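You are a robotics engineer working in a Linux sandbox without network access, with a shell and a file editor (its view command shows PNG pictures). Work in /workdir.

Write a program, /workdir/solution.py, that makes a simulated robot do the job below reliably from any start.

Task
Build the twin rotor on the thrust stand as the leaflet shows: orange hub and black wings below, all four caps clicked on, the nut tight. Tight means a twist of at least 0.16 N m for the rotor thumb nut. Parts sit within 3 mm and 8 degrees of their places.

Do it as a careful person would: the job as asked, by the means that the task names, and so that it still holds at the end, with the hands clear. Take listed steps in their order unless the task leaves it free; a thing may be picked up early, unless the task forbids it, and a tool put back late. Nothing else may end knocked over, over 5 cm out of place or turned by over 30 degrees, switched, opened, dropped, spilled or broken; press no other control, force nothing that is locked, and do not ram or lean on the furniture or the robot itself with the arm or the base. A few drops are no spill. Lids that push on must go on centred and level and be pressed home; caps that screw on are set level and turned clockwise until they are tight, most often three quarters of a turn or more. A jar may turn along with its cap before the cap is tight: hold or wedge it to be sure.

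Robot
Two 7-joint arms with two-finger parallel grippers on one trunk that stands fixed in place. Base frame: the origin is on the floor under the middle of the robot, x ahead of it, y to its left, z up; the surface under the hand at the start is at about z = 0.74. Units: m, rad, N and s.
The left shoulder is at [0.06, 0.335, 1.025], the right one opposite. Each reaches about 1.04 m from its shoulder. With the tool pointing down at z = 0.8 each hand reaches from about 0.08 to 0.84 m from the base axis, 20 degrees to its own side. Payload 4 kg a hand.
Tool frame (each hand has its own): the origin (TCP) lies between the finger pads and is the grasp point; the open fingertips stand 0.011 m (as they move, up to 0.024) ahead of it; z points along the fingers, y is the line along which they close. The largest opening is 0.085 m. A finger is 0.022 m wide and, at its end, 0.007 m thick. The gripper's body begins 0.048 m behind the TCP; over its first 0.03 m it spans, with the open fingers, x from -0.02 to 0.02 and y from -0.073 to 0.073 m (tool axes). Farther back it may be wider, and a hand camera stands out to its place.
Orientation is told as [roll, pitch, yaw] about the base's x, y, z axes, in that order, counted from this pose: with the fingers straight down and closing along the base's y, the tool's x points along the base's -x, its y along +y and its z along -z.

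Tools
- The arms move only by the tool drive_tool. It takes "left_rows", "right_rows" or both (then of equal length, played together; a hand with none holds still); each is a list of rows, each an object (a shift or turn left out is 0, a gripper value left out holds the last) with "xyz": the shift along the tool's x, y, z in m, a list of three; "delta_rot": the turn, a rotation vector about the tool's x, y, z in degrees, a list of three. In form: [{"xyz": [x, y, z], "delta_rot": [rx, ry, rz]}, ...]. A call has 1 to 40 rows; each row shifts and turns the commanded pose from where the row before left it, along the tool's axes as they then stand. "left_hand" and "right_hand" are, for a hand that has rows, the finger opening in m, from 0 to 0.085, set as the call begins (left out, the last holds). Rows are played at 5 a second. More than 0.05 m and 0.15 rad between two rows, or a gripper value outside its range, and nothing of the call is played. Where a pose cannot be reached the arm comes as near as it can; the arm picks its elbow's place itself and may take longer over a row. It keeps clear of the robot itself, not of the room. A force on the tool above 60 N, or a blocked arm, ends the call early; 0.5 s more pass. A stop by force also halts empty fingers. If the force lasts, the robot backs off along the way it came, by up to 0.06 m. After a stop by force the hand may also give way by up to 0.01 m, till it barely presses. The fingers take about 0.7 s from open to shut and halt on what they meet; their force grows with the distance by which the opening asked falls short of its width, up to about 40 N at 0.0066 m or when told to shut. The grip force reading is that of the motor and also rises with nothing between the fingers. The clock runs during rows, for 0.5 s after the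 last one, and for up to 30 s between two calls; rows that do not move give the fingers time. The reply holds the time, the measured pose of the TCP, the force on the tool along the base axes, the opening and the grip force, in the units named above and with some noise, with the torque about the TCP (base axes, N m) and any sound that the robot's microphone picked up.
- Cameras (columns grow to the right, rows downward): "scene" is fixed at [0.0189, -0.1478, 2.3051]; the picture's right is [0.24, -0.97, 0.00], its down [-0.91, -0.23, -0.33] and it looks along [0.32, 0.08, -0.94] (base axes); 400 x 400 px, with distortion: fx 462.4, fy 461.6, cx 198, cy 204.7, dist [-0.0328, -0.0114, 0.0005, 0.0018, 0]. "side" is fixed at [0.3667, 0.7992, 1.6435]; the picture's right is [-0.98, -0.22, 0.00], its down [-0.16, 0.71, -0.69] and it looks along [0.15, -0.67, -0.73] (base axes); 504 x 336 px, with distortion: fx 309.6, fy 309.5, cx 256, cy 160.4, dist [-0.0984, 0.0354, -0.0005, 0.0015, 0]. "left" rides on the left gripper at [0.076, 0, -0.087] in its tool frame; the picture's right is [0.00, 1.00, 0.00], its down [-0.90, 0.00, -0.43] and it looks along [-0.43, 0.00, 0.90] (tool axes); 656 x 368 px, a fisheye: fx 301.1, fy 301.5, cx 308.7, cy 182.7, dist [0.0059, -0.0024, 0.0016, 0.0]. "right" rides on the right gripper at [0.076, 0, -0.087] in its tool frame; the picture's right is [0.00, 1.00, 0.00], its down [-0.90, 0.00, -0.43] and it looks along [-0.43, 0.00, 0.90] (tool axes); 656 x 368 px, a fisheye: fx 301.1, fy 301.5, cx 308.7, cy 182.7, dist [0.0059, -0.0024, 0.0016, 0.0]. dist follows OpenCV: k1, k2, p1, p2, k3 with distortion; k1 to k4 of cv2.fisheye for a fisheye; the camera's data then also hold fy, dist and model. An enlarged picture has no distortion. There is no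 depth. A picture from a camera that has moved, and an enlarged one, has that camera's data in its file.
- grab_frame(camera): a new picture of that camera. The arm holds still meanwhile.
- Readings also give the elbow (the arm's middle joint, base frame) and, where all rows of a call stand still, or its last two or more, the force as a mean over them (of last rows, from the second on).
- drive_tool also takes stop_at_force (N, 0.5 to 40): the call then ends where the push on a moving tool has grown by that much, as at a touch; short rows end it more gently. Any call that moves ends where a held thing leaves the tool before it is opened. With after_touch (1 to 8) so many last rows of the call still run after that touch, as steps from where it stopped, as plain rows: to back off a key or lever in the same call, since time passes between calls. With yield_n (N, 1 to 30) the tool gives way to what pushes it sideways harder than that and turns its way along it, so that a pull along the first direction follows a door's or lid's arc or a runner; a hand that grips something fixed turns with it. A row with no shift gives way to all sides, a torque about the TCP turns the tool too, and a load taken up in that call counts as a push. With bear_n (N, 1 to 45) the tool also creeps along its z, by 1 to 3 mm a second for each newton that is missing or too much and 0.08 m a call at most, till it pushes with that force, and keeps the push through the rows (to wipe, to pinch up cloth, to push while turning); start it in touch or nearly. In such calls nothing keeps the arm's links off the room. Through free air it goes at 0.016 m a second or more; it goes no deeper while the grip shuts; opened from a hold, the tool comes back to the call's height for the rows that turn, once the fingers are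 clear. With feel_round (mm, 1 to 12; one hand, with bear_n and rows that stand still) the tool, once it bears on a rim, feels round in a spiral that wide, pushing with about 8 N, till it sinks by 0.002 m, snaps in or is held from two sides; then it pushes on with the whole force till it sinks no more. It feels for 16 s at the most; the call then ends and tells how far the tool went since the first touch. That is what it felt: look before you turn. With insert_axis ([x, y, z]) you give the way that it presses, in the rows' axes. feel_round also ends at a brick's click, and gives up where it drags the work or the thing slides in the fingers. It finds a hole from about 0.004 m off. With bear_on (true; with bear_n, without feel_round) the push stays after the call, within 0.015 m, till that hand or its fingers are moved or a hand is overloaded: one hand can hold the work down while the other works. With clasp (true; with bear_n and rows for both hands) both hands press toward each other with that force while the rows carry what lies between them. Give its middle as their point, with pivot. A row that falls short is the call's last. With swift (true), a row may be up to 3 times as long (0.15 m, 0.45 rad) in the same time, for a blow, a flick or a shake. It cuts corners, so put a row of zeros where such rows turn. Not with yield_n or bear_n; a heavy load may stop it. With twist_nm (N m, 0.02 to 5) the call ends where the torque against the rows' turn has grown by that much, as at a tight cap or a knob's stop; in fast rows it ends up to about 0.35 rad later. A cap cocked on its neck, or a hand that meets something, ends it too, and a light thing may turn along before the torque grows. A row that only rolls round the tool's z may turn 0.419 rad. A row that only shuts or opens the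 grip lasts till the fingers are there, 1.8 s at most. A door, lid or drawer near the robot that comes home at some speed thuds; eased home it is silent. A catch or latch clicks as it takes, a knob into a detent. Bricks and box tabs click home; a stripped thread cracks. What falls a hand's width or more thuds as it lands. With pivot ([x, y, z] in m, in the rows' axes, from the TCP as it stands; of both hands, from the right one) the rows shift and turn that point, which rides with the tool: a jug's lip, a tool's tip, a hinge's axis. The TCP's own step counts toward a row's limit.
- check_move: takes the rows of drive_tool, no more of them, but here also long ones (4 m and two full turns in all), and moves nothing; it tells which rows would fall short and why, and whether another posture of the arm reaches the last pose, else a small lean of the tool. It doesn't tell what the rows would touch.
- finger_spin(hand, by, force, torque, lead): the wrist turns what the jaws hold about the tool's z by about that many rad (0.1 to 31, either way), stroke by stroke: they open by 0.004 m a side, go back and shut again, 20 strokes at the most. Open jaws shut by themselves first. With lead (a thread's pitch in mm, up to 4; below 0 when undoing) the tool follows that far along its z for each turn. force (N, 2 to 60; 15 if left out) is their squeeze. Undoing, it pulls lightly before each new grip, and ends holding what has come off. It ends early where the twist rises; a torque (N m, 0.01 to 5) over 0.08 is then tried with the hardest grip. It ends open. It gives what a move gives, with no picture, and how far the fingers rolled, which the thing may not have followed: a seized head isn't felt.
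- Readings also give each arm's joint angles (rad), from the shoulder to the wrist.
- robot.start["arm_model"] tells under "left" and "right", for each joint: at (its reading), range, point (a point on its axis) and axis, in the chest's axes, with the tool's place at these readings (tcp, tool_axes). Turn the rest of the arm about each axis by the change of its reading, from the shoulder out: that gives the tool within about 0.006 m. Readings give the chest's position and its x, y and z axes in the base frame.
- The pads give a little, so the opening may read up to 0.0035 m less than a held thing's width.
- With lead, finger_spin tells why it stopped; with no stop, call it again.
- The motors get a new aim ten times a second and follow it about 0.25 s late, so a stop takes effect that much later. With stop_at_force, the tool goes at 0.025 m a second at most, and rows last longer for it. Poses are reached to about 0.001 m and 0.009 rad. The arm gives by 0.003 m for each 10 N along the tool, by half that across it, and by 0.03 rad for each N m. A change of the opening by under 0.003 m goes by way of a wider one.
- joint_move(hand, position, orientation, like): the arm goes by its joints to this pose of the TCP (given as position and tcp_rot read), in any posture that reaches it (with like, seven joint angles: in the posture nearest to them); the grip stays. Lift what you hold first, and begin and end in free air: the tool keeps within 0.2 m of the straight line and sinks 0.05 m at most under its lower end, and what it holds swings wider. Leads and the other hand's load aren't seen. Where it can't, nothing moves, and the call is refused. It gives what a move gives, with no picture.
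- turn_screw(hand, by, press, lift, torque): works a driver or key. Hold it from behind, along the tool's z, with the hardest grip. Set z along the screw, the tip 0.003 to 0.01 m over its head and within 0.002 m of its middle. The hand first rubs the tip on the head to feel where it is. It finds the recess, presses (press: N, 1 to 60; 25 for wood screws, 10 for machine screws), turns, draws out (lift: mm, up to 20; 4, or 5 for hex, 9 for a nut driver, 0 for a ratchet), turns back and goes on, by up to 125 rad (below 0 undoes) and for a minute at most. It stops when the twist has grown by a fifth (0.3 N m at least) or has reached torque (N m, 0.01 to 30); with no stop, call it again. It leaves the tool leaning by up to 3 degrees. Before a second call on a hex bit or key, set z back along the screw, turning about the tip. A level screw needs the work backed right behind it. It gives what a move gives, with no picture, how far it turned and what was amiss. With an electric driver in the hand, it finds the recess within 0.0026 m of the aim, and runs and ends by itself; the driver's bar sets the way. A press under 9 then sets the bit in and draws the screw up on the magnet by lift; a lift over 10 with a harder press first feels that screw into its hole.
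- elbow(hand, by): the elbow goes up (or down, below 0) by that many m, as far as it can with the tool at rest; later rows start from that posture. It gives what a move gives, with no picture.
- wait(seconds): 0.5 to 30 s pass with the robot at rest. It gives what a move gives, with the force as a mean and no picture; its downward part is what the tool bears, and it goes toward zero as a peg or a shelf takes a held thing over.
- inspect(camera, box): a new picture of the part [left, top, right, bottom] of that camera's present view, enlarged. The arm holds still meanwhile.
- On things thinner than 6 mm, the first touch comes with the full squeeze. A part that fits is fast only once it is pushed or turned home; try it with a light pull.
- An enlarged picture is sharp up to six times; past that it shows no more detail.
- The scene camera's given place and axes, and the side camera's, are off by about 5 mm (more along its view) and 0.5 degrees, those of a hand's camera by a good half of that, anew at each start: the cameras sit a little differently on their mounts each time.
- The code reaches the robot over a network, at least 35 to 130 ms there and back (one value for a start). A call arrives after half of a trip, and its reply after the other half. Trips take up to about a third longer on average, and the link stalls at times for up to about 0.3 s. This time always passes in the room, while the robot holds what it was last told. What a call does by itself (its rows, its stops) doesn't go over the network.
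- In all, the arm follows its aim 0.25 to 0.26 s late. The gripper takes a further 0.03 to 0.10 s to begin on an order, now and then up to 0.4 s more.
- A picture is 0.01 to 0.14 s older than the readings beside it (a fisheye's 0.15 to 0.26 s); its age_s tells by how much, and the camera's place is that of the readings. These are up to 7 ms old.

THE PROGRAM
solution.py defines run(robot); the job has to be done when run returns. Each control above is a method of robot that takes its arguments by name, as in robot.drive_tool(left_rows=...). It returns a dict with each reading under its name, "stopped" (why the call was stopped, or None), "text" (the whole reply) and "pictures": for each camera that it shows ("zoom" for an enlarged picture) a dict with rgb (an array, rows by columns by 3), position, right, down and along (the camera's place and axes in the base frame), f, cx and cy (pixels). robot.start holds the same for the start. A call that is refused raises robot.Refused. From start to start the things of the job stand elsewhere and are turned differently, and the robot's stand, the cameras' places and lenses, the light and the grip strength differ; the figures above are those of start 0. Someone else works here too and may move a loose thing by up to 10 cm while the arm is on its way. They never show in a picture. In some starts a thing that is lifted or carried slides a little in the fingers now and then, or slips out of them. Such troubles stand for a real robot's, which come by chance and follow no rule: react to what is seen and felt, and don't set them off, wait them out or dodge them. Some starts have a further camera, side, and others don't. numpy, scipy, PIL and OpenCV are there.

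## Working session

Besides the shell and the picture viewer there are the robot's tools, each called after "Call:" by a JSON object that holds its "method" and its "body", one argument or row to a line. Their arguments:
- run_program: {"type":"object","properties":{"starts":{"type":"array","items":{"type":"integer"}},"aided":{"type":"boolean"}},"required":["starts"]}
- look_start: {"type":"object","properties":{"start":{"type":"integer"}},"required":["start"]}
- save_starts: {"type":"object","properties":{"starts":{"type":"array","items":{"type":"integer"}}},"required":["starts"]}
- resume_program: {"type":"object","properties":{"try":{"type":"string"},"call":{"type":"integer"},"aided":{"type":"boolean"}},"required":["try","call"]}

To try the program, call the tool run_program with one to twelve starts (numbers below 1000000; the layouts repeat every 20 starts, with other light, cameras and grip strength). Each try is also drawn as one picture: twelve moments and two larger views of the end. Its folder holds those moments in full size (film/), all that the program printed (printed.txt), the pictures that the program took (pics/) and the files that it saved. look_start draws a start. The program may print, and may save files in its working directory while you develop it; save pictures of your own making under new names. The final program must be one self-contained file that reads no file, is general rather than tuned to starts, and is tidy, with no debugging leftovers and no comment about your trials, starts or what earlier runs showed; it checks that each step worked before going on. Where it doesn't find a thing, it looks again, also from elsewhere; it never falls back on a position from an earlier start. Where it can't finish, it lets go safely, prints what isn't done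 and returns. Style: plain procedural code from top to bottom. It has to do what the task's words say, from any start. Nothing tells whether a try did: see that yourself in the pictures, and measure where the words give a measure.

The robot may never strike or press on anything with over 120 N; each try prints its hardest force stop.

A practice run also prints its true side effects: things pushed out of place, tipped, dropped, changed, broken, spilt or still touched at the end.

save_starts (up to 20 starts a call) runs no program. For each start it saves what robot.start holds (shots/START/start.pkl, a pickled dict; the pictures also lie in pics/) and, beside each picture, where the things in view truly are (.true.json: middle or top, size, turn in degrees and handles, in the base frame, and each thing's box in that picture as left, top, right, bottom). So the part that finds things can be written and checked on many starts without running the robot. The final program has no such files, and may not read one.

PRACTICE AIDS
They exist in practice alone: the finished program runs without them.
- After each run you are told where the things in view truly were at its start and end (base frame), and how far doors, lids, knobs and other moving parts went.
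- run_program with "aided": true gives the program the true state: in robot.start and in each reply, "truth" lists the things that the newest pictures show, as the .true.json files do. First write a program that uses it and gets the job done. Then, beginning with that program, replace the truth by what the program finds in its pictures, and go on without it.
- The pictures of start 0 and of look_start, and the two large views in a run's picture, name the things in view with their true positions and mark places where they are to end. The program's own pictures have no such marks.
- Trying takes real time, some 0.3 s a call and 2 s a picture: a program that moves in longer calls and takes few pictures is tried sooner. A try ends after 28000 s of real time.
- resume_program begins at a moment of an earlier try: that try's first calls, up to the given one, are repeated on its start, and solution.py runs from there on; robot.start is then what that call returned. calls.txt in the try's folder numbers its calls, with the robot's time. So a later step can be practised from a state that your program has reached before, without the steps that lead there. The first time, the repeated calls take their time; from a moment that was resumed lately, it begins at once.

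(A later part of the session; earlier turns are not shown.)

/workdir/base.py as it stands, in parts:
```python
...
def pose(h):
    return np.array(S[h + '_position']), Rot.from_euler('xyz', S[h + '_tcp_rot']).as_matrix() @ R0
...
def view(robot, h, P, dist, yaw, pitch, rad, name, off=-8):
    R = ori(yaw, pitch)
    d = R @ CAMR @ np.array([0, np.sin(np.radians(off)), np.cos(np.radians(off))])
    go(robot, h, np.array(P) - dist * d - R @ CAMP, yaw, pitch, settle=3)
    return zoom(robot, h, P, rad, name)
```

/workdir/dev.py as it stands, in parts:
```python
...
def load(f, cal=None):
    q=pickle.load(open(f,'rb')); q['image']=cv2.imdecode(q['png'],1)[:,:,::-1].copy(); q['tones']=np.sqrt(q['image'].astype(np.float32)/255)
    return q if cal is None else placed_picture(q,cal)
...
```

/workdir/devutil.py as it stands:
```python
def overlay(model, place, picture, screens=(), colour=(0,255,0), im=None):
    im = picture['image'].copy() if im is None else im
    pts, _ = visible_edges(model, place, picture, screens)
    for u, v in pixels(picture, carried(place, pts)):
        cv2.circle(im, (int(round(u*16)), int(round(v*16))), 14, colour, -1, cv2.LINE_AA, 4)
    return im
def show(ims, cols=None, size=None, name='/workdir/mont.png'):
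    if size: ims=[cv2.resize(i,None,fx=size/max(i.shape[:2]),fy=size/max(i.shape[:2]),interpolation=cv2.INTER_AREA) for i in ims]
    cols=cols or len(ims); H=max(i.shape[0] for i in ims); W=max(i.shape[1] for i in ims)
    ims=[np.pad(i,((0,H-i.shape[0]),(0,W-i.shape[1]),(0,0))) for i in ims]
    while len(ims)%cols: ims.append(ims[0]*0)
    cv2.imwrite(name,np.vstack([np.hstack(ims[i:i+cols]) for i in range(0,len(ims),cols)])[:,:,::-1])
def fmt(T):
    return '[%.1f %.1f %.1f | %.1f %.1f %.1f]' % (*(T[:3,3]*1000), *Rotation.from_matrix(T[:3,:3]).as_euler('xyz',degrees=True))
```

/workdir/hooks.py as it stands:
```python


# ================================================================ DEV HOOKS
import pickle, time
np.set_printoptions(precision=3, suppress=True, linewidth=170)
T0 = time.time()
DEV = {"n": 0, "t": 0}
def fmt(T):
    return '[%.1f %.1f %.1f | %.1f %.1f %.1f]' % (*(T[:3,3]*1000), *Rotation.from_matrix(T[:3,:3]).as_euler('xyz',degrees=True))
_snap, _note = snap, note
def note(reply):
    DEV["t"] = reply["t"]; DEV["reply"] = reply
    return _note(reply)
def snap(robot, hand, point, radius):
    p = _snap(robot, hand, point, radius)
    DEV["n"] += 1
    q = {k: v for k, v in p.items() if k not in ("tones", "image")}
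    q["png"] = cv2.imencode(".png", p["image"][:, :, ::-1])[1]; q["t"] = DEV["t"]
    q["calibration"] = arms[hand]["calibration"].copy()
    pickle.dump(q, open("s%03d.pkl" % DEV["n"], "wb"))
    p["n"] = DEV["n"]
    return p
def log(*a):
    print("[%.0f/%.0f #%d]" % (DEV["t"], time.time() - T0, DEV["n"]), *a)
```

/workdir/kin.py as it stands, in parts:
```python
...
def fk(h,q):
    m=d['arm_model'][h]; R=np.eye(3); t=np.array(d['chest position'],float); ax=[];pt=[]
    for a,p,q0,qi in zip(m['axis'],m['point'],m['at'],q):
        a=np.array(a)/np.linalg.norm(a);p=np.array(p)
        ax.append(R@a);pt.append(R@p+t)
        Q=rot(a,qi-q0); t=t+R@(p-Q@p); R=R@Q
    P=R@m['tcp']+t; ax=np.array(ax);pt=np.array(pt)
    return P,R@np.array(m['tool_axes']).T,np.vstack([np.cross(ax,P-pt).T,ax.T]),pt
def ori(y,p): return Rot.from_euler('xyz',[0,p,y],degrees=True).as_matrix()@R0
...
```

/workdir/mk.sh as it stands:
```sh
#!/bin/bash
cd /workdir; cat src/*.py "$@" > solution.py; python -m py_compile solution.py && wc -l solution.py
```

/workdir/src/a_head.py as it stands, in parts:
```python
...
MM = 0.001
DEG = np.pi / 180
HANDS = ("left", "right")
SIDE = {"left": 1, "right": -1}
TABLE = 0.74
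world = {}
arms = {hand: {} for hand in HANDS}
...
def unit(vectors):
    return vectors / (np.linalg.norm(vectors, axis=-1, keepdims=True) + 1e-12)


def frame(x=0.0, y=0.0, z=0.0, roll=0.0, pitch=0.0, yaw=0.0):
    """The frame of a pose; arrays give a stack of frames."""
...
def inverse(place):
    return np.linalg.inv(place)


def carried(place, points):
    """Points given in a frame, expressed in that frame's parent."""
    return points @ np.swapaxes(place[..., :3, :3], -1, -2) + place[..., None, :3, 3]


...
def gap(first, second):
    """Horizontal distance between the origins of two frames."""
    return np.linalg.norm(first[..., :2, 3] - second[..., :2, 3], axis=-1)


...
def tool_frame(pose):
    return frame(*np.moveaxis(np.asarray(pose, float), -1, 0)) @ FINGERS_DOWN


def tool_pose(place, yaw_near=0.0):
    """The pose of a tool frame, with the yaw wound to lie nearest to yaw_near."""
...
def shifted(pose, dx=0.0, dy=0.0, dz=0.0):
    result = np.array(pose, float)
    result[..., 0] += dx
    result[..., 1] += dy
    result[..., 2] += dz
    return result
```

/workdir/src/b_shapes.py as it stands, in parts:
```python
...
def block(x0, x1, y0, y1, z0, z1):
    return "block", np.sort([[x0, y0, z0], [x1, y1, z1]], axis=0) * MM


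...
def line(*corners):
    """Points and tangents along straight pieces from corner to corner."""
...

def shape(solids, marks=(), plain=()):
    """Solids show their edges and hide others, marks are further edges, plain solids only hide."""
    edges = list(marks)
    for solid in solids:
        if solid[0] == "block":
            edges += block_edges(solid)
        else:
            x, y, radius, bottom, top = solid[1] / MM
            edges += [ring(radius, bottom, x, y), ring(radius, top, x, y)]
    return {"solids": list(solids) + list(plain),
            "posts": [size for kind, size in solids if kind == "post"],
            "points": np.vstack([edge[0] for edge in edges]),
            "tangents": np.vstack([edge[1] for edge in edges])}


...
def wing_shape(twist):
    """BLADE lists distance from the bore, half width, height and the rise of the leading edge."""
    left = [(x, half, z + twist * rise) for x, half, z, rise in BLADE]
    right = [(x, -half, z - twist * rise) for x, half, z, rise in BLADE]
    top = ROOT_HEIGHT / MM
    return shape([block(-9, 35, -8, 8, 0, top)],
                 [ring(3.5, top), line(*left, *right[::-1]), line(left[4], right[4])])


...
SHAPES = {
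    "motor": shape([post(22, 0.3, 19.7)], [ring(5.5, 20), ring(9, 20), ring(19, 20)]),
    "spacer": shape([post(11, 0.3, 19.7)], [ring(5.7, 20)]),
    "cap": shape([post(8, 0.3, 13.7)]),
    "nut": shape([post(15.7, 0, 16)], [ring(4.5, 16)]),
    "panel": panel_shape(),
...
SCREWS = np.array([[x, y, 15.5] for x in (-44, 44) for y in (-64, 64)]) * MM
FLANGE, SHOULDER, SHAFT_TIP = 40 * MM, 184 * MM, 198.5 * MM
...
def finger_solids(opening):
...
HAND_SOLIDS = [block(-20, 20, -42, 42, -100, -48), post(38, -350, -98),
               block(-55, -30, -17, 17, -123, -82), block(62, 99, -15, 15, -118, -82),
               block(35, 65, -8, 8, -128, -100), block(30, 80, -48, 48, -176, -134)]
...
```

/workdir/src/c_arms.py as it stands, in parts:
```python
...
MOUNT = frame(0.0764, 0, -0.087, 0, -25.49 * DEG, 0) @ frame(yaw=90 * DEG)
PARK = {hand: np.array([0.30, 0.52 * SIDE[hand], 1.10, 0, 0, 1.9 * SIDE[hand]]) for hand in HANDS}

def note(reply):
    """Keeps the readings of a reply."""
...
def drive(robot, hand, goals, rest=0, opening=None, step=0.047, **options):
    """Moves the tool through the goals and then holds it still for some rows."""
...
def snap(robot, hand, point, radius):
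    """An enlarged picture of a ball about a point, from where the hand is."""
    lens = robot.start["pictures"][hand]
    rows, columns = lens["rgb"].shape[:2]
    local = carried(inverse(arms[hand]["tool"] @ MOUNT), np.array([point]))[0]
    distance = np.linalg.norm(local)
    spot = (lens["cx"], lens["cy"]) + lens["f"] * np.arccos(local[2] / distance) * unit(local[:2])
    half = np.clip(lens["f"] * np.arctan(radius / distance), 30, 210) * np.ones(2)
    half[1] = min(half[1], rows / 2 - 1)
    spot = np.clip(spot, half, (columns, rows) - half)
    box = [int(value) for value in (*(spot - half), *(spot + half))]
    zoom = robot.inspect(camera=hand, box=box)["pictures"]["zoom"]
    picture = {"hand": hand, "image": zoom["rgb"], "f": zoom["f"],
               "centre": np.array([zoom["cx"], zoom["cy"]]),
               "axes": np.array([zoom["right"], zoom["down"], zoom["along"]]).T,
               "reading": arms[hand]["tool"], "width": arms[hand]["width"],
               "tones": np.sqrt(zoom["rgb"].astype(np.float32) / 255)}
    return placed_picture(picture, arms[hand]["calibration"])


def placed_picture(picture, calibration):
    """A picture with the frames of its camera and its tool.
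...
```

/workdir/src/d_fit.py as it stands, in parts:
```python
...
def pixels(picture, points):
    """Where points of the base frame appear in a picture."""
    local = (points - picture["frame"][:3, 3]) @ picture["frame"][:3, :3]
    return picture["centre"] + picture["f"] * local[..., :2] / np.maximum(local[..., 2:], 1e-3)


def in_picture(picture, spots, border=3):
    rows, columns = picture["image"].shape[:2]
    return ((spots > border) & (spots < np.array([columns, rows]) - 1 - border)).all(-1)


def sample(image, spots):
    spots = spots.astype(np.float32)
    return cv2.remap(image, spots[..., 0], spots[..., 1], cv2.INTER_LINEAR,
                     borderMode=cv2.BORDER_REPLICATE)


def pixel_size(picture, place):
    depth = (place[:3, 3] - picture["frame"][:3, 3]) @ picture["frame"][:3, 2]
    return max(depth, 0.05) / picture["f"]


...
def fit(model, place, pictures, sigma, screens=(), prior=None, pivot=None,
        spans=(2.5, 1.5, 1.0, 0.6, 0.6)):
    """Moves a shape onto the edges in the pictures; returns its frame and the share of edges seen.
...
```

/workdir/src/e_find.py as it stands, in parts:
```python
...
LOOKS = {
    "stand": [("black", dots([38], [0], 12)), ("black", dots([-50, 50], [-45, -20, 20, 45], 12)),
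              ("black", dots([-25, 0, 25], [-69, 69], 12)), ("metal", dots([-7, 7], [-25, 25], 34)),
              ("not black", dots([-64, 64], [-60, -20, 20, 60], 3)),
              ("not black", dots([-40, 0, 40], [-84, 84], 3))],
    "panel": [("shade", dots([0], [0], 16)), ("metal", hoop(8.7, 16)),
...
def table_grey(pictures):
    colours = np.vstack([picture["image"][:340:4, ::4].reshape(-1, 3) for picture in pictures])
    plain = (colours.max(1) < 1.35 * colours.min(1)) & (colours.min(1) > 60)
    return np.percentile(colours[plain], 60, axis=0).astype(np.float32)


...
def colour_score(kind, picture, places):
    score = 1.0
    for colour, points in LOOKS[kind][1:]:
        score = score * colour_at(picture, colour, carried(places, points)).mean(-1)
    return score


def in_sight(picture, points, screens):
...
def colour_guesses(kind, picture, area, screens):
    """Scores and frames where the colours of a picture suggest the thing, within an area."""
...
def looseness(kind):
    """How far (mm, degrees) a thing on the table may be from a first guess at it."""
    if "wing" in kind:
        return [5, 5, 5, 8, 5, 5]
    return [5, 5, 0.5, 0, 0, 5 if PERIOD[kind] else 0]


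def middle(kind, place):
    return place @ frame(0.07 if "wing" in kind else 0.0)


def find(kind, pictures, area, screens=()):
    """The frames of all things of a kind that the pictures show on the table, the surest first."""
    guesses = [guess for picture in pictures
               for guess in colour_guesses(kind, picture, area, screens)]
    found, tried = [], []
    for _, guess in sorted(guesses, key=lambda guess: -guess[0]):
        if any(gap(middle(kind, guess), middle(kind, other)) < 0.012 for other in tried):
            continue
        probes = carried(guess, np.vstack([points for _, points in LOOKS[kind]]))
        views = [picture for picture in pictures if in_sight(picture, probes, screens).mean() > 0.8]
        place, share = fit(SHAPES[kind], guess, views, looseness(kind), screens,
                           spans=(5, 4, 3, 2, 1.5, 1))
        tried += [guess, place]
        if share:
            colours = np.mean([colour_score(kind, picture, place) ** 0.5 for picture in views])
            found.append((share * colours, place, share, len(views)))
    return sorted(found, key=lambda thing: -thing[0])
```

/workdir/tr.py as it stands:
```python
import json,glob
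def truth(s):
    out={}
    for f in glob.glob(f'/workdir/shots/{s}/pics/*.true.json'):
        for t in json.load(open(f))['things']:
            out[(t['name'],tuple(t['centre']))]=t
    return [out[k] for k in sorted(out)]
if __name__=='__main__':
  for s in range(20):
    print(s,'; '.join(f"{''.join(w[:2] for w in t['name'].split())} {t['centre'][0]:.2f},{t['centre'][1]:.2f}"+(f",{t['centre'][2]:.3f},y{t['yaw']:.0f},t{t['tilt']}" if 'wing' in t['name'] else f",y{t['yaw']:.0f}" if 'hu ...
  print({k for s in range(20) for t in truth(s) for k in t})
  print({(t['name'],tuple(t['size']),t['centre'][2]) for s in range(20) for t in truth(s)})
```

```bash
cd /workdir; python - <<'EOF'
s=open('/workdir/src/b_shapes.py').read()
s=s.replace('''def shape(solids, marks=(), plain=()):
    """Solids show their edges and hide others, marks are further edges, plain solids only hide."""
''','''def shape(solids, marks=(), plain=(), bulk=()):
    """Solids show their edges and hide others, marks are further edges, plain solids only hide.

    Bulk is further room that the thing takes up.
    """
''')
s=s.replace('''    return {"solids": list(solids) + list(plain),
''','''    return {"solids": [*solids, *plain], "bulk": [*solids, *plain, *bulk],
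''')
s=s.replace('''line(left[4], right[4])])''','''line(left[4], right[4])],
                 bulk=[block(35, 42, -10, 10, 1, 9), block(42, 150, -16, 16, 1, 9)])''')
open('/workdir/src/b_shapes.py','w').write(s)
s=open('/workdir/src/c_arms.py').read()
s=s.replace('[0.30, 0.52 * SIDE[hand], 1.10, 0, 0, 1.9 * SIDE[hand]]','[0.42, 0.55 * SIDE[hand], 1.08, 0, 0, 2.6 * SIDE[hand]]')
s=s.replace('''    lens = robot.start["pictures"][hand]
''','''    lens = arms[hand]["lens"]
''')
open('/workdir/src/c_arms.py','w').write(s)
EOF
cat > src/f_reach.py <<'EOF'


# ---------------------------------------------------------------- reach and room

WRIST, STRETCH = 0.3096, 0.70


def forward(hand, joints):
    """For a stack of joint angles: the tool's frames, their Jacobians and the elbow's heights."""
    model = arms[hand]["model"]
    place = np.tile(world["chest"], (len(joints), 1, 1))
    turn = np.tile(np.eye(4), (len(joints), 1, 1))
    axes, points = [], []
    for axis, point, angle in zip(unit(np.array(model["axis"])), np.array(model["point"]),
                                  (joints - model["at"]).T):
        axes.append(place[:, :3, :3] @ axis)
        points.append(place[:, :3, :3] @ point + place[:, :3, 3])
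        turn[:, :3, :3] = Rotation.from_rotvec(np.outer(angle, axis)).as_matrix()
        turn[:, :3, 3] = point - turn[:, :3, :3] @ point
        place = place @ turn
    tool = frame(*model["tcp"])
    tool[:3, :3] = np.transpose(model["tool_axes"])
    tools, axes, points = place @ tool, np.stack(axes, 1), np.stack(points, 1)
    jacobians = np.concatenate([np.cross(axes, tools[:, None, :3, 3] - points), axes], -1)
    return tools, np.swapaxes(jacobians, 1, 2), points[:, 3, 2]


def follow(hand, joints, goals):
    """The least joint motion that brings the tool to nearby goals, and what then remains."""
    for _ in range(2):
        tools, jacobians, elbows = forward(hand, joints)
        turns = Rotation.from_matrix(goals[:, :3, :3] @ np.swapaxes(tools[:, :3, :3], 1, 2))
        misses = np.c_[goals[:, :3, 3] - tools[:, :3, 3], turns.as_rotvec()]
        flipped = np.swapaxes(jacobians, 1, 2)
        step = flipped @ np.linalg.solve(jacobians @ flipped + 2e-5 * np.eye(6), misses[..., None])
        joints = joints + np.clip(step[..., 0], -0.5, 0.5)
    return joints, np.linalg.norm(misses[:, :3], axis=1), elbows


def along_paths(paths, count):
    """Each of a stack of paths (lists of poses) with every piece cut into count steps."""
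    shares = (np.arange(count)[:, None] + 1) / count
    poses = paths[:, :-1, None] + shares * np.diff(paths, axis=1)[:, :, None]
    return poses.reshape(len(paths), -1, 6)


def strain(hand, paths):
    """How hard each path is on the arm, coming from its parking place; infinite if out of reach."""
    paths = np.concatenate([np.tile(PARK[hand], (len(paths), 1, 1)), paths], 1)
    poses = np.concatenate([along_paths(paths[:, :2], 16), along_paths(paths[:, 1:], 6)], 1)
    lowest, highest = np.transpose(arms[hand]["model"]["range"])
    lowest[3] += 0.12
    joints = np.tile(arms[hand]["home"], (len(paths), 1))
    worst = np.zeros(len(paths))
    for goals in np.swapaxes(tool_frame(poses), 0, 1):
        joints, misses, elbows = follow(hand, joints, goals)
        margin = np.minimum(joints - lowest, highest - joints)
        cost = 3 * np.exp(-np.maximum(margin, 0) / 0.15).sum(1) + 10 * np.maximum(1.15 - elbows, 0)
        cost += 0.25 * np.exp(-joints[:, 3])
        worst = np.maximum(worst, np.where((margin.min(1) < 0) | (misses > 0.02), np.inf, cost))
    return worst


def wrist_offset(hand, poses):
    """From the shoulder to the wrist."""
    shoulder = world["chest"] @ np.r_[arms[hand]["model"]["point"][1], 1]
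    return (tool_frame(poses) @ [0, 0, -WRIST, 1] - shoulder)[..., :3]


def wound(hand, tools):
    """The poses of tool frames, with the yaw in the range through which that wrist can turn."""
    offset = wrist_offset(hand, tool_pose(tools))
    return tool_pose(tools, np.arctan2(offset[..., 1], offset[..., 0]) + SIDE[hand] * np.pi)


def backed(poses, distance):
    """Poses drawn back along the fingers."""
    result = np.array(poses, float)
    result[..., :3] -= distance * tool_frame(poses)[..., :3, 2]
    return result


def aloft(hand, poses):
    """Poses raised to the height for travel, and drawn in as far as the arm's length requires."""
    result = np.array(poses, float)
    result[..., 2] = np.maximum(result[..., 2], TABLE + SHAFT_TIP + 0.07)
    offset = wrist_offset(hand, result)
    span = np.linalg.norm(offset[..., :2], axis=-1, keepdims=True)
    most = np.sqrt(STRETCH ** 2 - offset[..., 2:] ** 2)
    result[..., :2] += unit(offset[..., :2]) * (np.clip(span, 0.25, most) - span)
    return result


def skin(solids, spacing):
    """Points all over the surfaces of solids."""
    def steps(start, end):
        return np.linspace(start, end, int((end - start) / spacing) + 2)

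    points = []
    for kind, size in solids:
        if kind == "block":
            cloud = np.stack(np.meshgrid(*map(steps, *size)), -1).reshape(-1, 3)
            points.append(cloud[((cloud == size[0]) | (cloud == size[1])).any(1)])
        else:
            angles, heights = np.meshgrid(steps(0, 2 * np.pi * size[2]) / size[2], steps(*size[3:]))
            points.append(np.c_[size[0] + size[2] * np.cos(angles).ravel(),
                                size[1] + size[2] * np.sin(angles).ravel(), heights.ravel()])
    return np.vstack(points)


def distance_to(solids, points):
    """The distance from each point to the nearest solid; below zero inside one."""
    distances = []
    for kind, size in solids:
        if kind == "block":
            over = np.maximum(size[0] - points, points - size[1])
        else:
            over = np.c_[np.linalg.norm(points[:, :2] - size[:2], axis=1) - size[2],
                         np.maximum(size[3] - points[:, 2], points[:, 2] - size[4])]
        distances.append(np.linalg.norm(np.maximum(over, 0), axis=1) + np.minimum(over.max(1), 0))
    return np.min(distances, axis=0)


def room(tools, points, things):
    """For each tool frame and thing, how far the points that ride on the tool stay from it."""
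    cloud = carried(tools, points).astype(np.float32)
    lowest, highest = cloud.min(1), cloud.max(1)
    result = np.full((len(tools), len(things) + 1), 0.03)
    result[:, -1] = lowest[:, 2] - TABLE + 0.004
    for column, thing in enumerate(things):
        solids = SHAPES[thing["kind"]]["bulk"]
        outline = carried(thing["place"], skin(solids, 0.025))
        low, high = outline.min(0) - 0.025, outline.max(0) + 0.025
        near = np.flatnonzero(((lowest < high) & (highest > low)).all(1))
        rows, columns = np.nonzero(((cloud[near] > low) & (cloud[near] < high)).all(2))
        local = carried(inverse(thing["place"]), cloud[near[rows], columns])
        np.minimum.at(result[:, column], near[rows], distance_to(solids, local))
    return result


def crowding(paths, opening, things, load=None):
    """How close each path comes to things; infinite if the hand or its load would touch one."""
    poses = np.concatenate([paths[:, :1], along_paths(paths, 5)], 1) if paths.shape[1] > 1 else paths
    tools = tool_frame(poses).reshape(-1, 4, 4)
    fingers = finger_solids(opening)
    pads, links = fingers[0:2] + fingers[4:6], fingers[2:4] + fingers[6:8]
    clouds = [(skin(pads, 0.006), 0.0), (skin(links + HAND_SOLIDS, 0.013), 0.004)]
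    if load is not None:
        clouds.append((load, 0.0))
    cost = np.zeros(len(paths))
    for points, margin in clouds:
        free = room(tools, points, things).reshape(*poses.shape[:2], -1).min(1) - margin
        cost += np.where(free > 0.0004, 3 * np.exp(-np.abs(free) / 0.003), np.inf).sum(1)
    return cost
EOF
cat > src/g_calibrate.py <<'EOF'


# ---------------------------------------------------------------- calibrating on the stand's screws

def socket_pixel(picture, point):
    """Where the dark socket of the screw near a point appears; None if it doesn't show."""
    step = 0.1 * MM
    xs, ys = np.mgrid[-110:111, -110:111] * step
    points = point + np.stack([xs, ys, 0 * xs], -1)
    spots = pixels(picture, points)
    grey = np.log(sample(picture["image"].mean(2).astype(np.float32), spots) + 10)
    radius = np.hypot(xs, ys)[70:-70, 70:-70]
    head, socket = (radius > 2.7 * MM) & (radius < 3.5 * MM), radius < 2 * MM
    match = cv2.filter2D(grey, -1, (head / head.sum() - socket / socket.sum()).astype(np.float32))
    best = np.unravel_index(match.argmax(), match.shape)
    if match[best] > 0.3 and in_picture(picture, spots[best], 15):
        return spots[best]
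    return None


def solve_calibration(pictures, stand):
    """The camera's calibration, the stand's frame as that hand knows it, and the typical miss."""
    sightings = []
    for index, picture in enumerate(pictures):
        screws = carried(stand, SCREWS)
        seen = in_sight(picture, screws, [(SHAPES["stand"]["solids"][1:], stand)])
        for screw, point in zip(SCREWS[seen], screws[seen]):
            spot = socket_pixel(picture, point)
            if spot is not None:
                sightings.append((index, screw, spot))

    def moved_stand(values):
        return stand @ frame(*values[9:12], yaw=values[12])

    def misses(values):
        views = [placed_picture(picture, values[:9]) for picture in pictures]
        place = moved_stand(values)
        off = [(pixels(views[index], carried(place, screw[None]))[0] - spot)
               * pixel_size(views[index], place) / (0.15 * MM) for index, screw, spot in sightings]
        turns = [Rotation.from_matrix(view["tool"][:3, :3] @ view["reading"][:3, :3].T).as_rotvec()
                 / 0.0015 for view in views]
        return np.concatenate(off + turns + [values / 0.006])

    solved = least_squares(misses, np.zeros(13), x_scale=1e-3, loss="soft_l1")
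    miss = np.median(np.abs(solved.fun[:2 * len(sightings)])) * 0.15 * MM
    return solved.x[:9], moved_stand(solved.x), miss if len(sightings) >= 14 else np.inf


def view_poses(hand, point, distance, tilt, yaws):
    """Poses from which the camera sees a point a little short of the fingertips."""
    tools = tool_frame([[0, 0, 0, 0, -tilt, yaw] for yaw in yaws])
    tools[:, :3, 3] = point - (tools @ MOUNT @ [0, -0.3 * distance, distance, 1])[:, :3]
    return wound(hand, tools)


def calibration_views(hand, stand):
    """Free poses all round the stand, near and far, upright and leaning, in the order of their yaw."""
    views = []
    for distance, tilt, count in ((0.22, 10, 3), (0.21, 35, 2), (0.36, 0, 2)):
        poses = view_poses(hand, stand[:3, 3] + [0, 0, SCREWS[0, 2]], distance, tilt * DEG,
                           np.arange(0, 360, 10) * DEG)
        paths = np.stack([aloft(hand, poses), poses], 1)
        cost = strain(hand, paths) + crowding(paths, 0.085, world["things"])
        poses = poses[cost < max(2.5, cost.min() + 1)]
        poses = poses[np.argsort(poses[:, 5])]
        views += list(poses[np.linspace(0, len(poses) - 1, min(count, len(poses))).astype(int)])
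    return sorted(views, key=lambda pose: -abs(pose[5]))
EOF
cat > k.py <<'EOF'
exec(open('dev.py').read())
d=pickle.load(open('shots/0/start.pkl','rb'))
def setup(d):
    world['chest']=frame(*d['chest position'])
    for h in HANDS:
        arms[h].update(model=d['arm_model'][h],lens=d['pictures'][h],pose=np.zeros(6),calibration=np.zeros(9))
    note(d)
    for h in HANDS:
        q=np.array([[-0.53*1,0.3,0,1.4,0,1.45,1.07]]); 
        for _ in range(10): q,m,e=follow(h,q,tool_frame(PARK[h])[None])
        arms[h]['home']=q[0]
setup(d)
if __name__=='__main__':
    for h in HANDS: print(arms[h]['home'], fmt(forward(h,arms[h]['home'][None])[0][0]))
    for xy in ((.455,.02),(.555,.02),(.655,.07),(.605,-.08)):
        S=frame(*xy,.74); world['things']=[{'kind':'stand','place':S}]
        for h in HANDS:
            t=time.time(); v=calibration_views(h,S); print(xy,h,round(time.time()-t,1)); print(np.array(v)*[1,1,1,57.3,57.3,57.3])
EOF
python k.py
```

```text
[-0.549  0.265  0.004  1.438 -0.001  1.439  1.094] [420.0 550.0 1080.0 | 180.0 0.0 -31.0]
[-0.549  0.265  0.004  1.437 -0.001  1.439  1.095] [420.0 -550.0 1080.0 | 180.0 0.0 31.0]
(0.455, 0.02) left 0.7
[[  0.467   0.005   1.04    0.      0.    310.023]
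 [  0.466   0.007   0.901   0.    -10.001 310.023]
 [  0.43    0.05    0.886   0.    -35.003 310.023]
 [  0.442   0.031   0.901   0.    -10.001 140.01 ]
 [  0.469   0.012   0.901   0.    -10.001 -30.002]
 [  0.471   0.011   1.04    0.      0.    -30.002]
 [  0.421   0.04    0.886   0.    -35.003 -30.002]]
(0.455, 0.02) right 0.7
[[   0.43    -0.01     0.886    0.     -35.003 -310.023]
 [   0.467    0.035    1.04     0.       0.    -310.023]
 [   0.463    0.034    0.901    0.     -10.001 -300.022]
 [   0.444    0.007    0.901    0.     -10.001 -130.01 ]
 [   0.468    0.031    0.901   -0.     -10.001   40.003]
 [   0.47     0.032    1.04     0.       0.      40.003]
 [   0.421    0.       0.886    0.     -35.003   30.002]]
(0.555, 0.02) left 0.6
[[  0.568   0.009   0.901   0.    -10.001 320.024]
 [  0.525   0.045   0.886  -0.    -35.003 320.024]
 [  0.57    0.008   1.04    0.      0.    320.024]
 [  0.542   0.031   0.901   0.    -10.001 140.01 ]
 [  0.569   0.012   0.901   0.    -10.001 -30.002]
 [  0.571   0.011   1.04    0.      0.    -30.002]
 [  0.521   0.04    0.886   0.    -35.003 -30.002]]
(0.555, 0.02) right 0.7
[[   0.525   -0.005    0.886    0.     -35.003 -320.024]
 [   0.566    0.033    0.901   -0.     -10.001 -310.023]
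 [   0.567    0.035    1.04     0.       0.    -310.023]
 [   0.542    0.009    0.901    0.     -10.001 -140.01 ]
 [   0.569    0.028    0.901    0.     -10.001   30.002]
 [   0.571    0.029    1.04     0.       0.      30.002]
 [   0.521    0.       0.886    0.     -35.003   30.002]]
(0.655, 0.07) left 0.7
[[  0.621   0.09    0.886   0.    -35.003 330.024]
 [  0.669   0.062   0.901   0.    -10.001 330.024]
 [  0.649   0.052   1.04    0.      0.    250.018]
 [  0.641   0.078   0.901   0.    -10.001 150.011]
 [  0.661   0.088   1.04    0.      0.     70.005]
 [  0.67    0.064   0.901   0.    -10.001 -20.001]
 [  0.618   0.083   0.886   0.    -35.003 -20.001]]
(0.655, 0.07) right 0.7
[[   0.625    0.045    0.886    0.     -35.003 -320.024]
 [   0.666    0.083    0.901   -0.     -10.001 -310.023]
 [   0.669    0.062    0.901    0.     -10.001  -30.002]
 [   0.669    0.078    0.901    0.     -10.001   30.002]
 [   0.621    0.05     0.886    0.     -35.003   30.002]]
(0.605, -0.08) left 0.7
[[  0.575  -0.055   0.886  -0.    -35.003 320.024]
 [  0.616  -0.093   0.901   0.    -10.001 310.023]
 [  0.586  -0.077   1.04    0.      0.    170.013]
 [  0.596  -0.064   1.04    0.      0.    120.009]
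 [  0.608  -0.064   0.901   0.    -10.001  80.006]
 [  0.619  -0.088   0.901   0.    -10.001 -30.002]
 [  0.571  -0.06    0.886   0.    -35.003 -30.002]]
(0.605, -0.08) right 0.7
[[   0.571   -0.1      0.886    0.     -35.003 -330.024]
 [   0.621   -0.071    1.04     0.       0.    -330.024]
 [   0.619   -0.072    0.901    0.     -10.001 -330.024]
 [   0.59    -0.086    0.901    0.     -10.001 -160.012]
 [   0.568   -0.093    0.886    0.     -35.003   20.001]
 [   0.62    -0.074    0.901    0.     -10.001   20.001]
 [   0.623   -0.074    1.04     0.       0.      20.001]]
```

```bash
cd /workdir; cat > cov.py <<'EOF'
exec(open('k.py').read().split("if __name__")[0])
rng=np.random.default_rng(0)
S=frame(.555,.02,.74)
def view(point,dist,tilt,yaw,z=None):
    p=view_poses('left',S[:3,3]+point,dist,tilt*DEG,[yaw*DEG])[0]; return p
C=np.array([0,0,.0155])
designs={
 'near6':[(C,.22,10,-30,4),(C,.22,10,140,4),(C,.22,10,310,4),(C,.21,35,-30,4),(C,.21,35,310,4),(C,.36,0,-30,4),(C,.36,0,310,4)],
 'high6':[(C,.31,0,0,4),(C,.31,0,120,4),(C,.31,0,240,4),(C,.36,35,0,4),(C,.36,35,270,4),(C,.42,0,300,4)],
 'high4':[(C,.31,0,0,4),(C,.31,0,150,4),(C,.36,35,30,4),(C,.36,35,270,4)],
 'high4+2':[(C,.31,0,0,4),(C,.31,0,150,4),(C,.36,35,30,4),(C,.36,35,270,4),(SCREWS[1],.15,10,270,[1]),(SCREWS[0],.15,10,30,[0])],
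 'high3+3':[(C,.31,0,100,4),(C,.31,0,200,4),(C,.36,35,0,4),(SCREWS[1],.15,35,270,[1]),(SCREWS[0],.15,10,30,[0]),(SCREWS[3],.15,0,180,[3])],
}
for name,D in designs.items():
    errs=[]
    poses=[view(*d[:4]) for d in D]
    for it in range(30):
        cal=np.r_[rng.normal(0,.002,3),rng.normal(0,.004,3),np.zeros(3)]; E=rng.normal(0,.002,3)
        P=[];obs=[]
        for i,(pose,d) in enumerate(zip(poses,D)):
            T=tool_frame(pose); cam=T@MOUNT@frame(*cal[:6])
            rd=T.copy(); rd[:3,3]+=rng.normal(0,1e-4,3); rd[:3,:3]=Rotation.from_rotvec(rng.normal(0,.001,3)).as_matrix()@rd[:3,:3]
            ax=Rotation.from_rotvec(E+rng.normal(0,2e-4,3)).as_matrix()@(T@MOUNT)[:3,:3]
            p=dict(f=1100,centre=np.zeros(2),axes=ax,reading=rd,width=.085); P.append(p)
            for k in (range(4) if d[4]==4 else d[4]): obs.append((i,SCREWS[k],pixels(dict(p,frame=cam),carried(S,SCREWS[k][None]))[0]+rng.normal(0,.25,2)))
        def misses(v):
            V=[placed_picture(p,v[:9]) for p in P]; pl=S@frame(*v[9:12],yaw=v[12])
            return np.concatenate([(pixels(V[i],carried(pl,s[None]))[0]-o)*pixel_size(V[i],pl)/.15e-3 for i,s,o in obs]+[Rotation.from_matrix(w['tool'][:3,:3]@w['reading'][:3,:3].T).as_rotvec()/.0015 for w in V]+[v/.006])
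        v=least_squares(misses,np.zeros(13),x_scale=1e-3).x
        pt=np.array([0,0,.015,1]); est=MOUNT@frame(*v[:6])@inverse(MOUNT@frame(*cal[:6]))@pt
        errs.append(np.r_[(est-pt)[:3],v[9:12]]*1000)
    print(name,np.sqrt(np.mean(np.square(errs),0)), [round(p[2],3) for p in poses])
EOF
python cov.py
```

```text
near6 [0.196 0.081 0.273 0.078 0.107 0.289] [np.float64(0.901), np.float64(0.901), np.float64(0.901), np.float64(0.886), np.float64(0.886), np.float64(1.04), np.float64(1.04)]
high6 [0.358 0.226 0.166 0.122 0.121 0.131] [np.float64(0.988), np.float64(0.988), np.float64(0.988), np.float64(0.999), np.float64(0.999), np.float64(1.102)]
high4 [0.211 0.189 0.183 0.108 0.148 0.181] [np.float64(0.988), np.float64(0.988), np.float64(0.999), np.float64(0.999)]
high4+2 [0.114 0.108 0.275 0.079 0.1   0.274] [np.float64(0.988), np.float64(0.988), np.float64(0.999), np.float64(0.999), np.float64(0.831), np.float64(0.831)]
high3+3 [0.175 0.091 0.307 0.073 0.089 0.27 ] [np.float64(0.988), np.float64(0.988), np.float64(0.999), np.float64(0.841), np.float64(0.831), np.float64(0.823)]
```

```bash
cd /workdir; python - <<'EOF'
s=open('/workdir/src/g_calibrate.py').read()
i=s.index('def calibration_views')
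s=s[:i]+'''def calibration_views(hand, stand):
    """Poses above the shaft's tip and all round it, upright and leaning, ordered by their yaw."""
    views = []
    for distance, tilt, count in ((0.31, 0, 3), (0.35, 35, 2)):
        poses = view_poses(hand, stand[:3, 3] + [0, 0, SCREWS[0, 2]], distance, tilt * DEG,
                           np.arange(0, 360, 10) * DEG)
        cost = strain(hand, poses[:, None]) + crowding(poses[:, None], 0.085, world["things"])
        poses = poses[cost < max(2.0, cost.min() + 1)]
        poses = poses[np.argsort(poses[:, 5])]
        picks = (np.arange(count) + 0.15) / (count - 0.7) * len(poses)
        views += [poses[int(pick)] for pick in picks if len(poses)]
    return sorted(views, key=lambda pose: -abs(pose[5]))


def calibrate(robot, hand, stand):
    """Calibrates a hand's camera, with more pictures if the first ones don't agree."""
    pictures = []
    for rise in (0.0, 0.02, 0.01):
        for pose in calibration_views(hand, stand):
            drive(robot, hand, [shifted(pose, dz=rise)], rest=3)
            pictures.append(snap(robot, hand, stand[:3, 3], 0.095))
        calibration, place, miss = solve_calibration(pictures, stand)
        if miss < 0.25 * MM:
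            arms[hand].update(calibration=calibration, stand=place)
            return True
    return False
'''
open('/workdir/src/g_calibrate.py','w').write(s)
s=open('/workdir/src/f_reach.py').read()
s+='''

def park(robot, hand):
    """Takes a hand up and out of the way, and its arm back into its usual posture."""
    arm = arms[hand]
    drive(robot, hand, [aloft(hand, arm["pose"]), PARK[hand]])
    if np.abs(arm["joints"] - arm["home"]).max() > 0.45:
        position, orientation = PARK[hand][:3].tolist(), PARK[hand][3:].tolist()
        arm["pose"][5] = PARK[hand][5]
        note(robot.joint_move(hand=hand, position=position, orientation=orientation,
                              like=arm["home"].tolist()))


def wake(robot):
    """Takes in what the start tells about the robot."""
    world["chest"] = frame(*robot.start["chest position"])
    world["chest"][:3, :3] = np.transpose(robot.start["chest axes"])
    for hand, arm in arms.items():
        arm.update(model=robot.start["arm_model"][hand], lens=robot.start["pictures"][hand],
                   pose=np.zeros(6), calibration=np.zeros(9))
        home = np.array([[-0.55, 0.27, 0.0, 1.44, 0.0, 1.44, 1.09]])
        arm["home"] = follow(hand, home, tool_frame([PARK[hand]]))[0][0]
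    note(robot.start)
'''
open('/workdir/src/f_reach.py','w').write(s)
s=open('/workdir/src/e_find.py').read()
i=s.index('def find(kind')
s=s[:i]+'''def overlap(kind, place, things):
    """Whether the middle of a thing would lie in or on one of some others."""
    point = carried(middle(kind, place), np.array([[0, 0, 0.006]]))
    for thing in things:
        local = carried(inverse(thing["place"]), point)
        if distance_to(SHAPES[thing["kind"]]["bulk"], local)[0] < 0.005:
            return True
    return False


def find(kind, pictures, area, count, screens=()):
    """Up to count things of a kind that the pictures show on the table, the surest first."""
    guesses = [guess for picture in pictures
               for guess in colour_guesses(kind, picture, area, screens)]
    found, tried = [], []
    for _, guess in sorted(guesses, key=lambda guess: -guess[0])[:12 + 6 * count]:
        sure = [thing for thing in found if thing["score"] > 0.55]
        if len(sure) == count:
            break
        if overlap(kind, guess, sure) or any(gap(guess, other) < 0.006 for other in tried):
            continue
        probes = carried(guess, np.vstack([points for _, points in LOOKS[kind]]))
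        views = [picture for picture in pictures if in_sight(picture, probes, screens).mean() > 0.8]
        place, share = fit(SHAPES[kind], guess, views, looseness(kind), screens,
                           spans=(5, 4, 3, 2, 1.5, 1))
        tried += [guess, place]
        if share:
            colours = np.mean([colour_score(kind, picture, place) ** 0.5 for picture in views])
            found.append({"kind": kind, "place": place, "score": share * colours})
    things = []
    for thing in sorted(found, key=lambda thing: -thing["score"]):
        if thing["score"] > 0.15 and not overlap(kind, thing["place"], things):
            things.append(thing)
    return things[:count]
'''
open('/workdir/src/e_find.py','w').write(s)
EOF
cat > t1.py <<'EOF'
def run(robot):
    wake(robot)
    for hand in HANDS:
        park(robot, hand); log(hand, arms[hand]["joints"])
    P = []
    for hand in HANDS:
        s = SIDE[hand]
        for x, y, pitch, yaw in ((0.38, 0.40, 0, 90), (0.62, 0.40, 0, 90), (0.62, 0.10, 0, 90), (0.38, 0.10, 0, 90), (0.40, 0.25, -40, 25)):
            goal = np.array([x, y * s, 1.07, 0, pitch * DEG, s * yaw * DEG])
            r = drive(robot, hand, [goal], rest=2)
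            P.append(snap(robot, hand, (arms[hand]["tool"] @ MOUNT @ [0, 0, 1, 1])[:3], 1))
            if r["stopped"] or np.abs(arms[hand]["pose"] - goal).max() > 0.012: log(hand, r["stopped"], (arms[hand]["pose"] - goal) * 1000, arms[hand]["joints"])
        arms[hand]["grey"] = table_grey(P[-5:-1])
        park(robot, hand); log(hand, arms[hand]["joints"])
    world["things"] = find("stand", P, [(0.3, 0.85), (-0.3, 0.3)], 1)
    S = world["things"][0]["place"]; log(fmt(S))
    for hand in HANDS:
        ok = calibrate(robot, hand, S)
        log(hand, ok, arms[hand]["calibration"] * 1000, fmt(arms[hand]["stand"]), arms[hand]["joints"])
        kind = "black wing" if hand == "left" else "white wing"
        W = find(kind, P, [(0.25, 0.68), sorted((0, SIDE[hand] * .55))], 1)
        if W:
            T = W[0]["place"]; c = middle(kind, T)[:3, 3]; log(kind, fmt(T))
            for tilt, yaw in ((0, 60), (35, 35), (35, 100), (30, 250), (35, 310)):
                pose = view_poses(hand, c, 0.24, tilt * DEG, [SIDE[hand] * yaw * DEG])
                path = np.stack([aloft(hand, pose), pose], 1)
                if np.isfinite(strain(hand, path) + crowding(path, .085, world["things"]))[0] and pose[0, 0] < 0.66:
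                    drive(robot, hand, [aloft(hand, arms[hand]["pose"]), *path[0]], rest=3)
                    snap(robot, hand, c, 0.095)
        park(robot, hand); log(hand, arms[hand]["joints"])
EOF
./mk.sh hooks.py t1.py; python k.py | head -30
```

```text
939 solution.py
[-0.549  0.265  0.004  1.438 -0.001  1.439  1.094] [420.0 550.0 1080.0 | 180.0 0.0 -31.0]
[-0.549  0.265  0.004  1.437 -0.001  1.439  1.095] [420.0 -550.0 1080.0 | 180.0 0.0 31.0]
(0.455, 0.02) left 0.2
[[  0.385   0.142   0.992   0.    -35.003 300.022]
 [  0.464  -0.005   0.988   0.      0.    290.021]
 [  0.434   0.037   0.988   0.      0.    140.01 ]
 [  0.317   0.044   0.992   0.    -35.003 -10.001]
 [  0.482   0.015   0.988   0.      0.    -10.001]]
(0.455, 0.02) right 0.2
[[   0.464    0.045    0.988    0.       0.    -290.021]
 [   0.407   -0.112    0.992    0.     -35.003 -290.021]
 [   0.438   -0.001    0.988    0.       0.    -130.01 ]
 [   0.48     0.029    0.988    0.       0.      20.001]
 [   0.317   -0.004    0.992   -0.     -35.003   10.001]]
(0.555, 0.02) left 0.2
[[  0.485   0.142   0.992   0.    -35.003 300.022]
 [  0.568  -0.003   0.988   0.      0.    300.022]
 [  0.532   0.033   0.988   0.      0.    150.011]
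 [  0.582   0.015   0.988   0.      0.    -10.001]
 [  0.417   0.044   0.992   0.    -35.003 -10.001]]
(0.555, 0.02) right 0.2
[[   0.568    0.043    0.988    0.       0.    -300.022]
 [   0.485   -0.102    0.992   -0.     -35.003 -300.022]
 [   0.534    0.003    0.988    0.       0.    -140.01 ]
 [   0.582    0.025    0.988    0.       0.      10.001]
 [   0.417   -0.004    0.992   -0.     -35.003   10.001]]
(0.655, 0.07) left 0.2
[[  0.547   0.16    0.992  -0.    -35.003 320.024]
 [  0.664   0.045   0.988   0.      0.    290.021]
 [  0.63    0.079   0.988   0.      0.    160.012]
```

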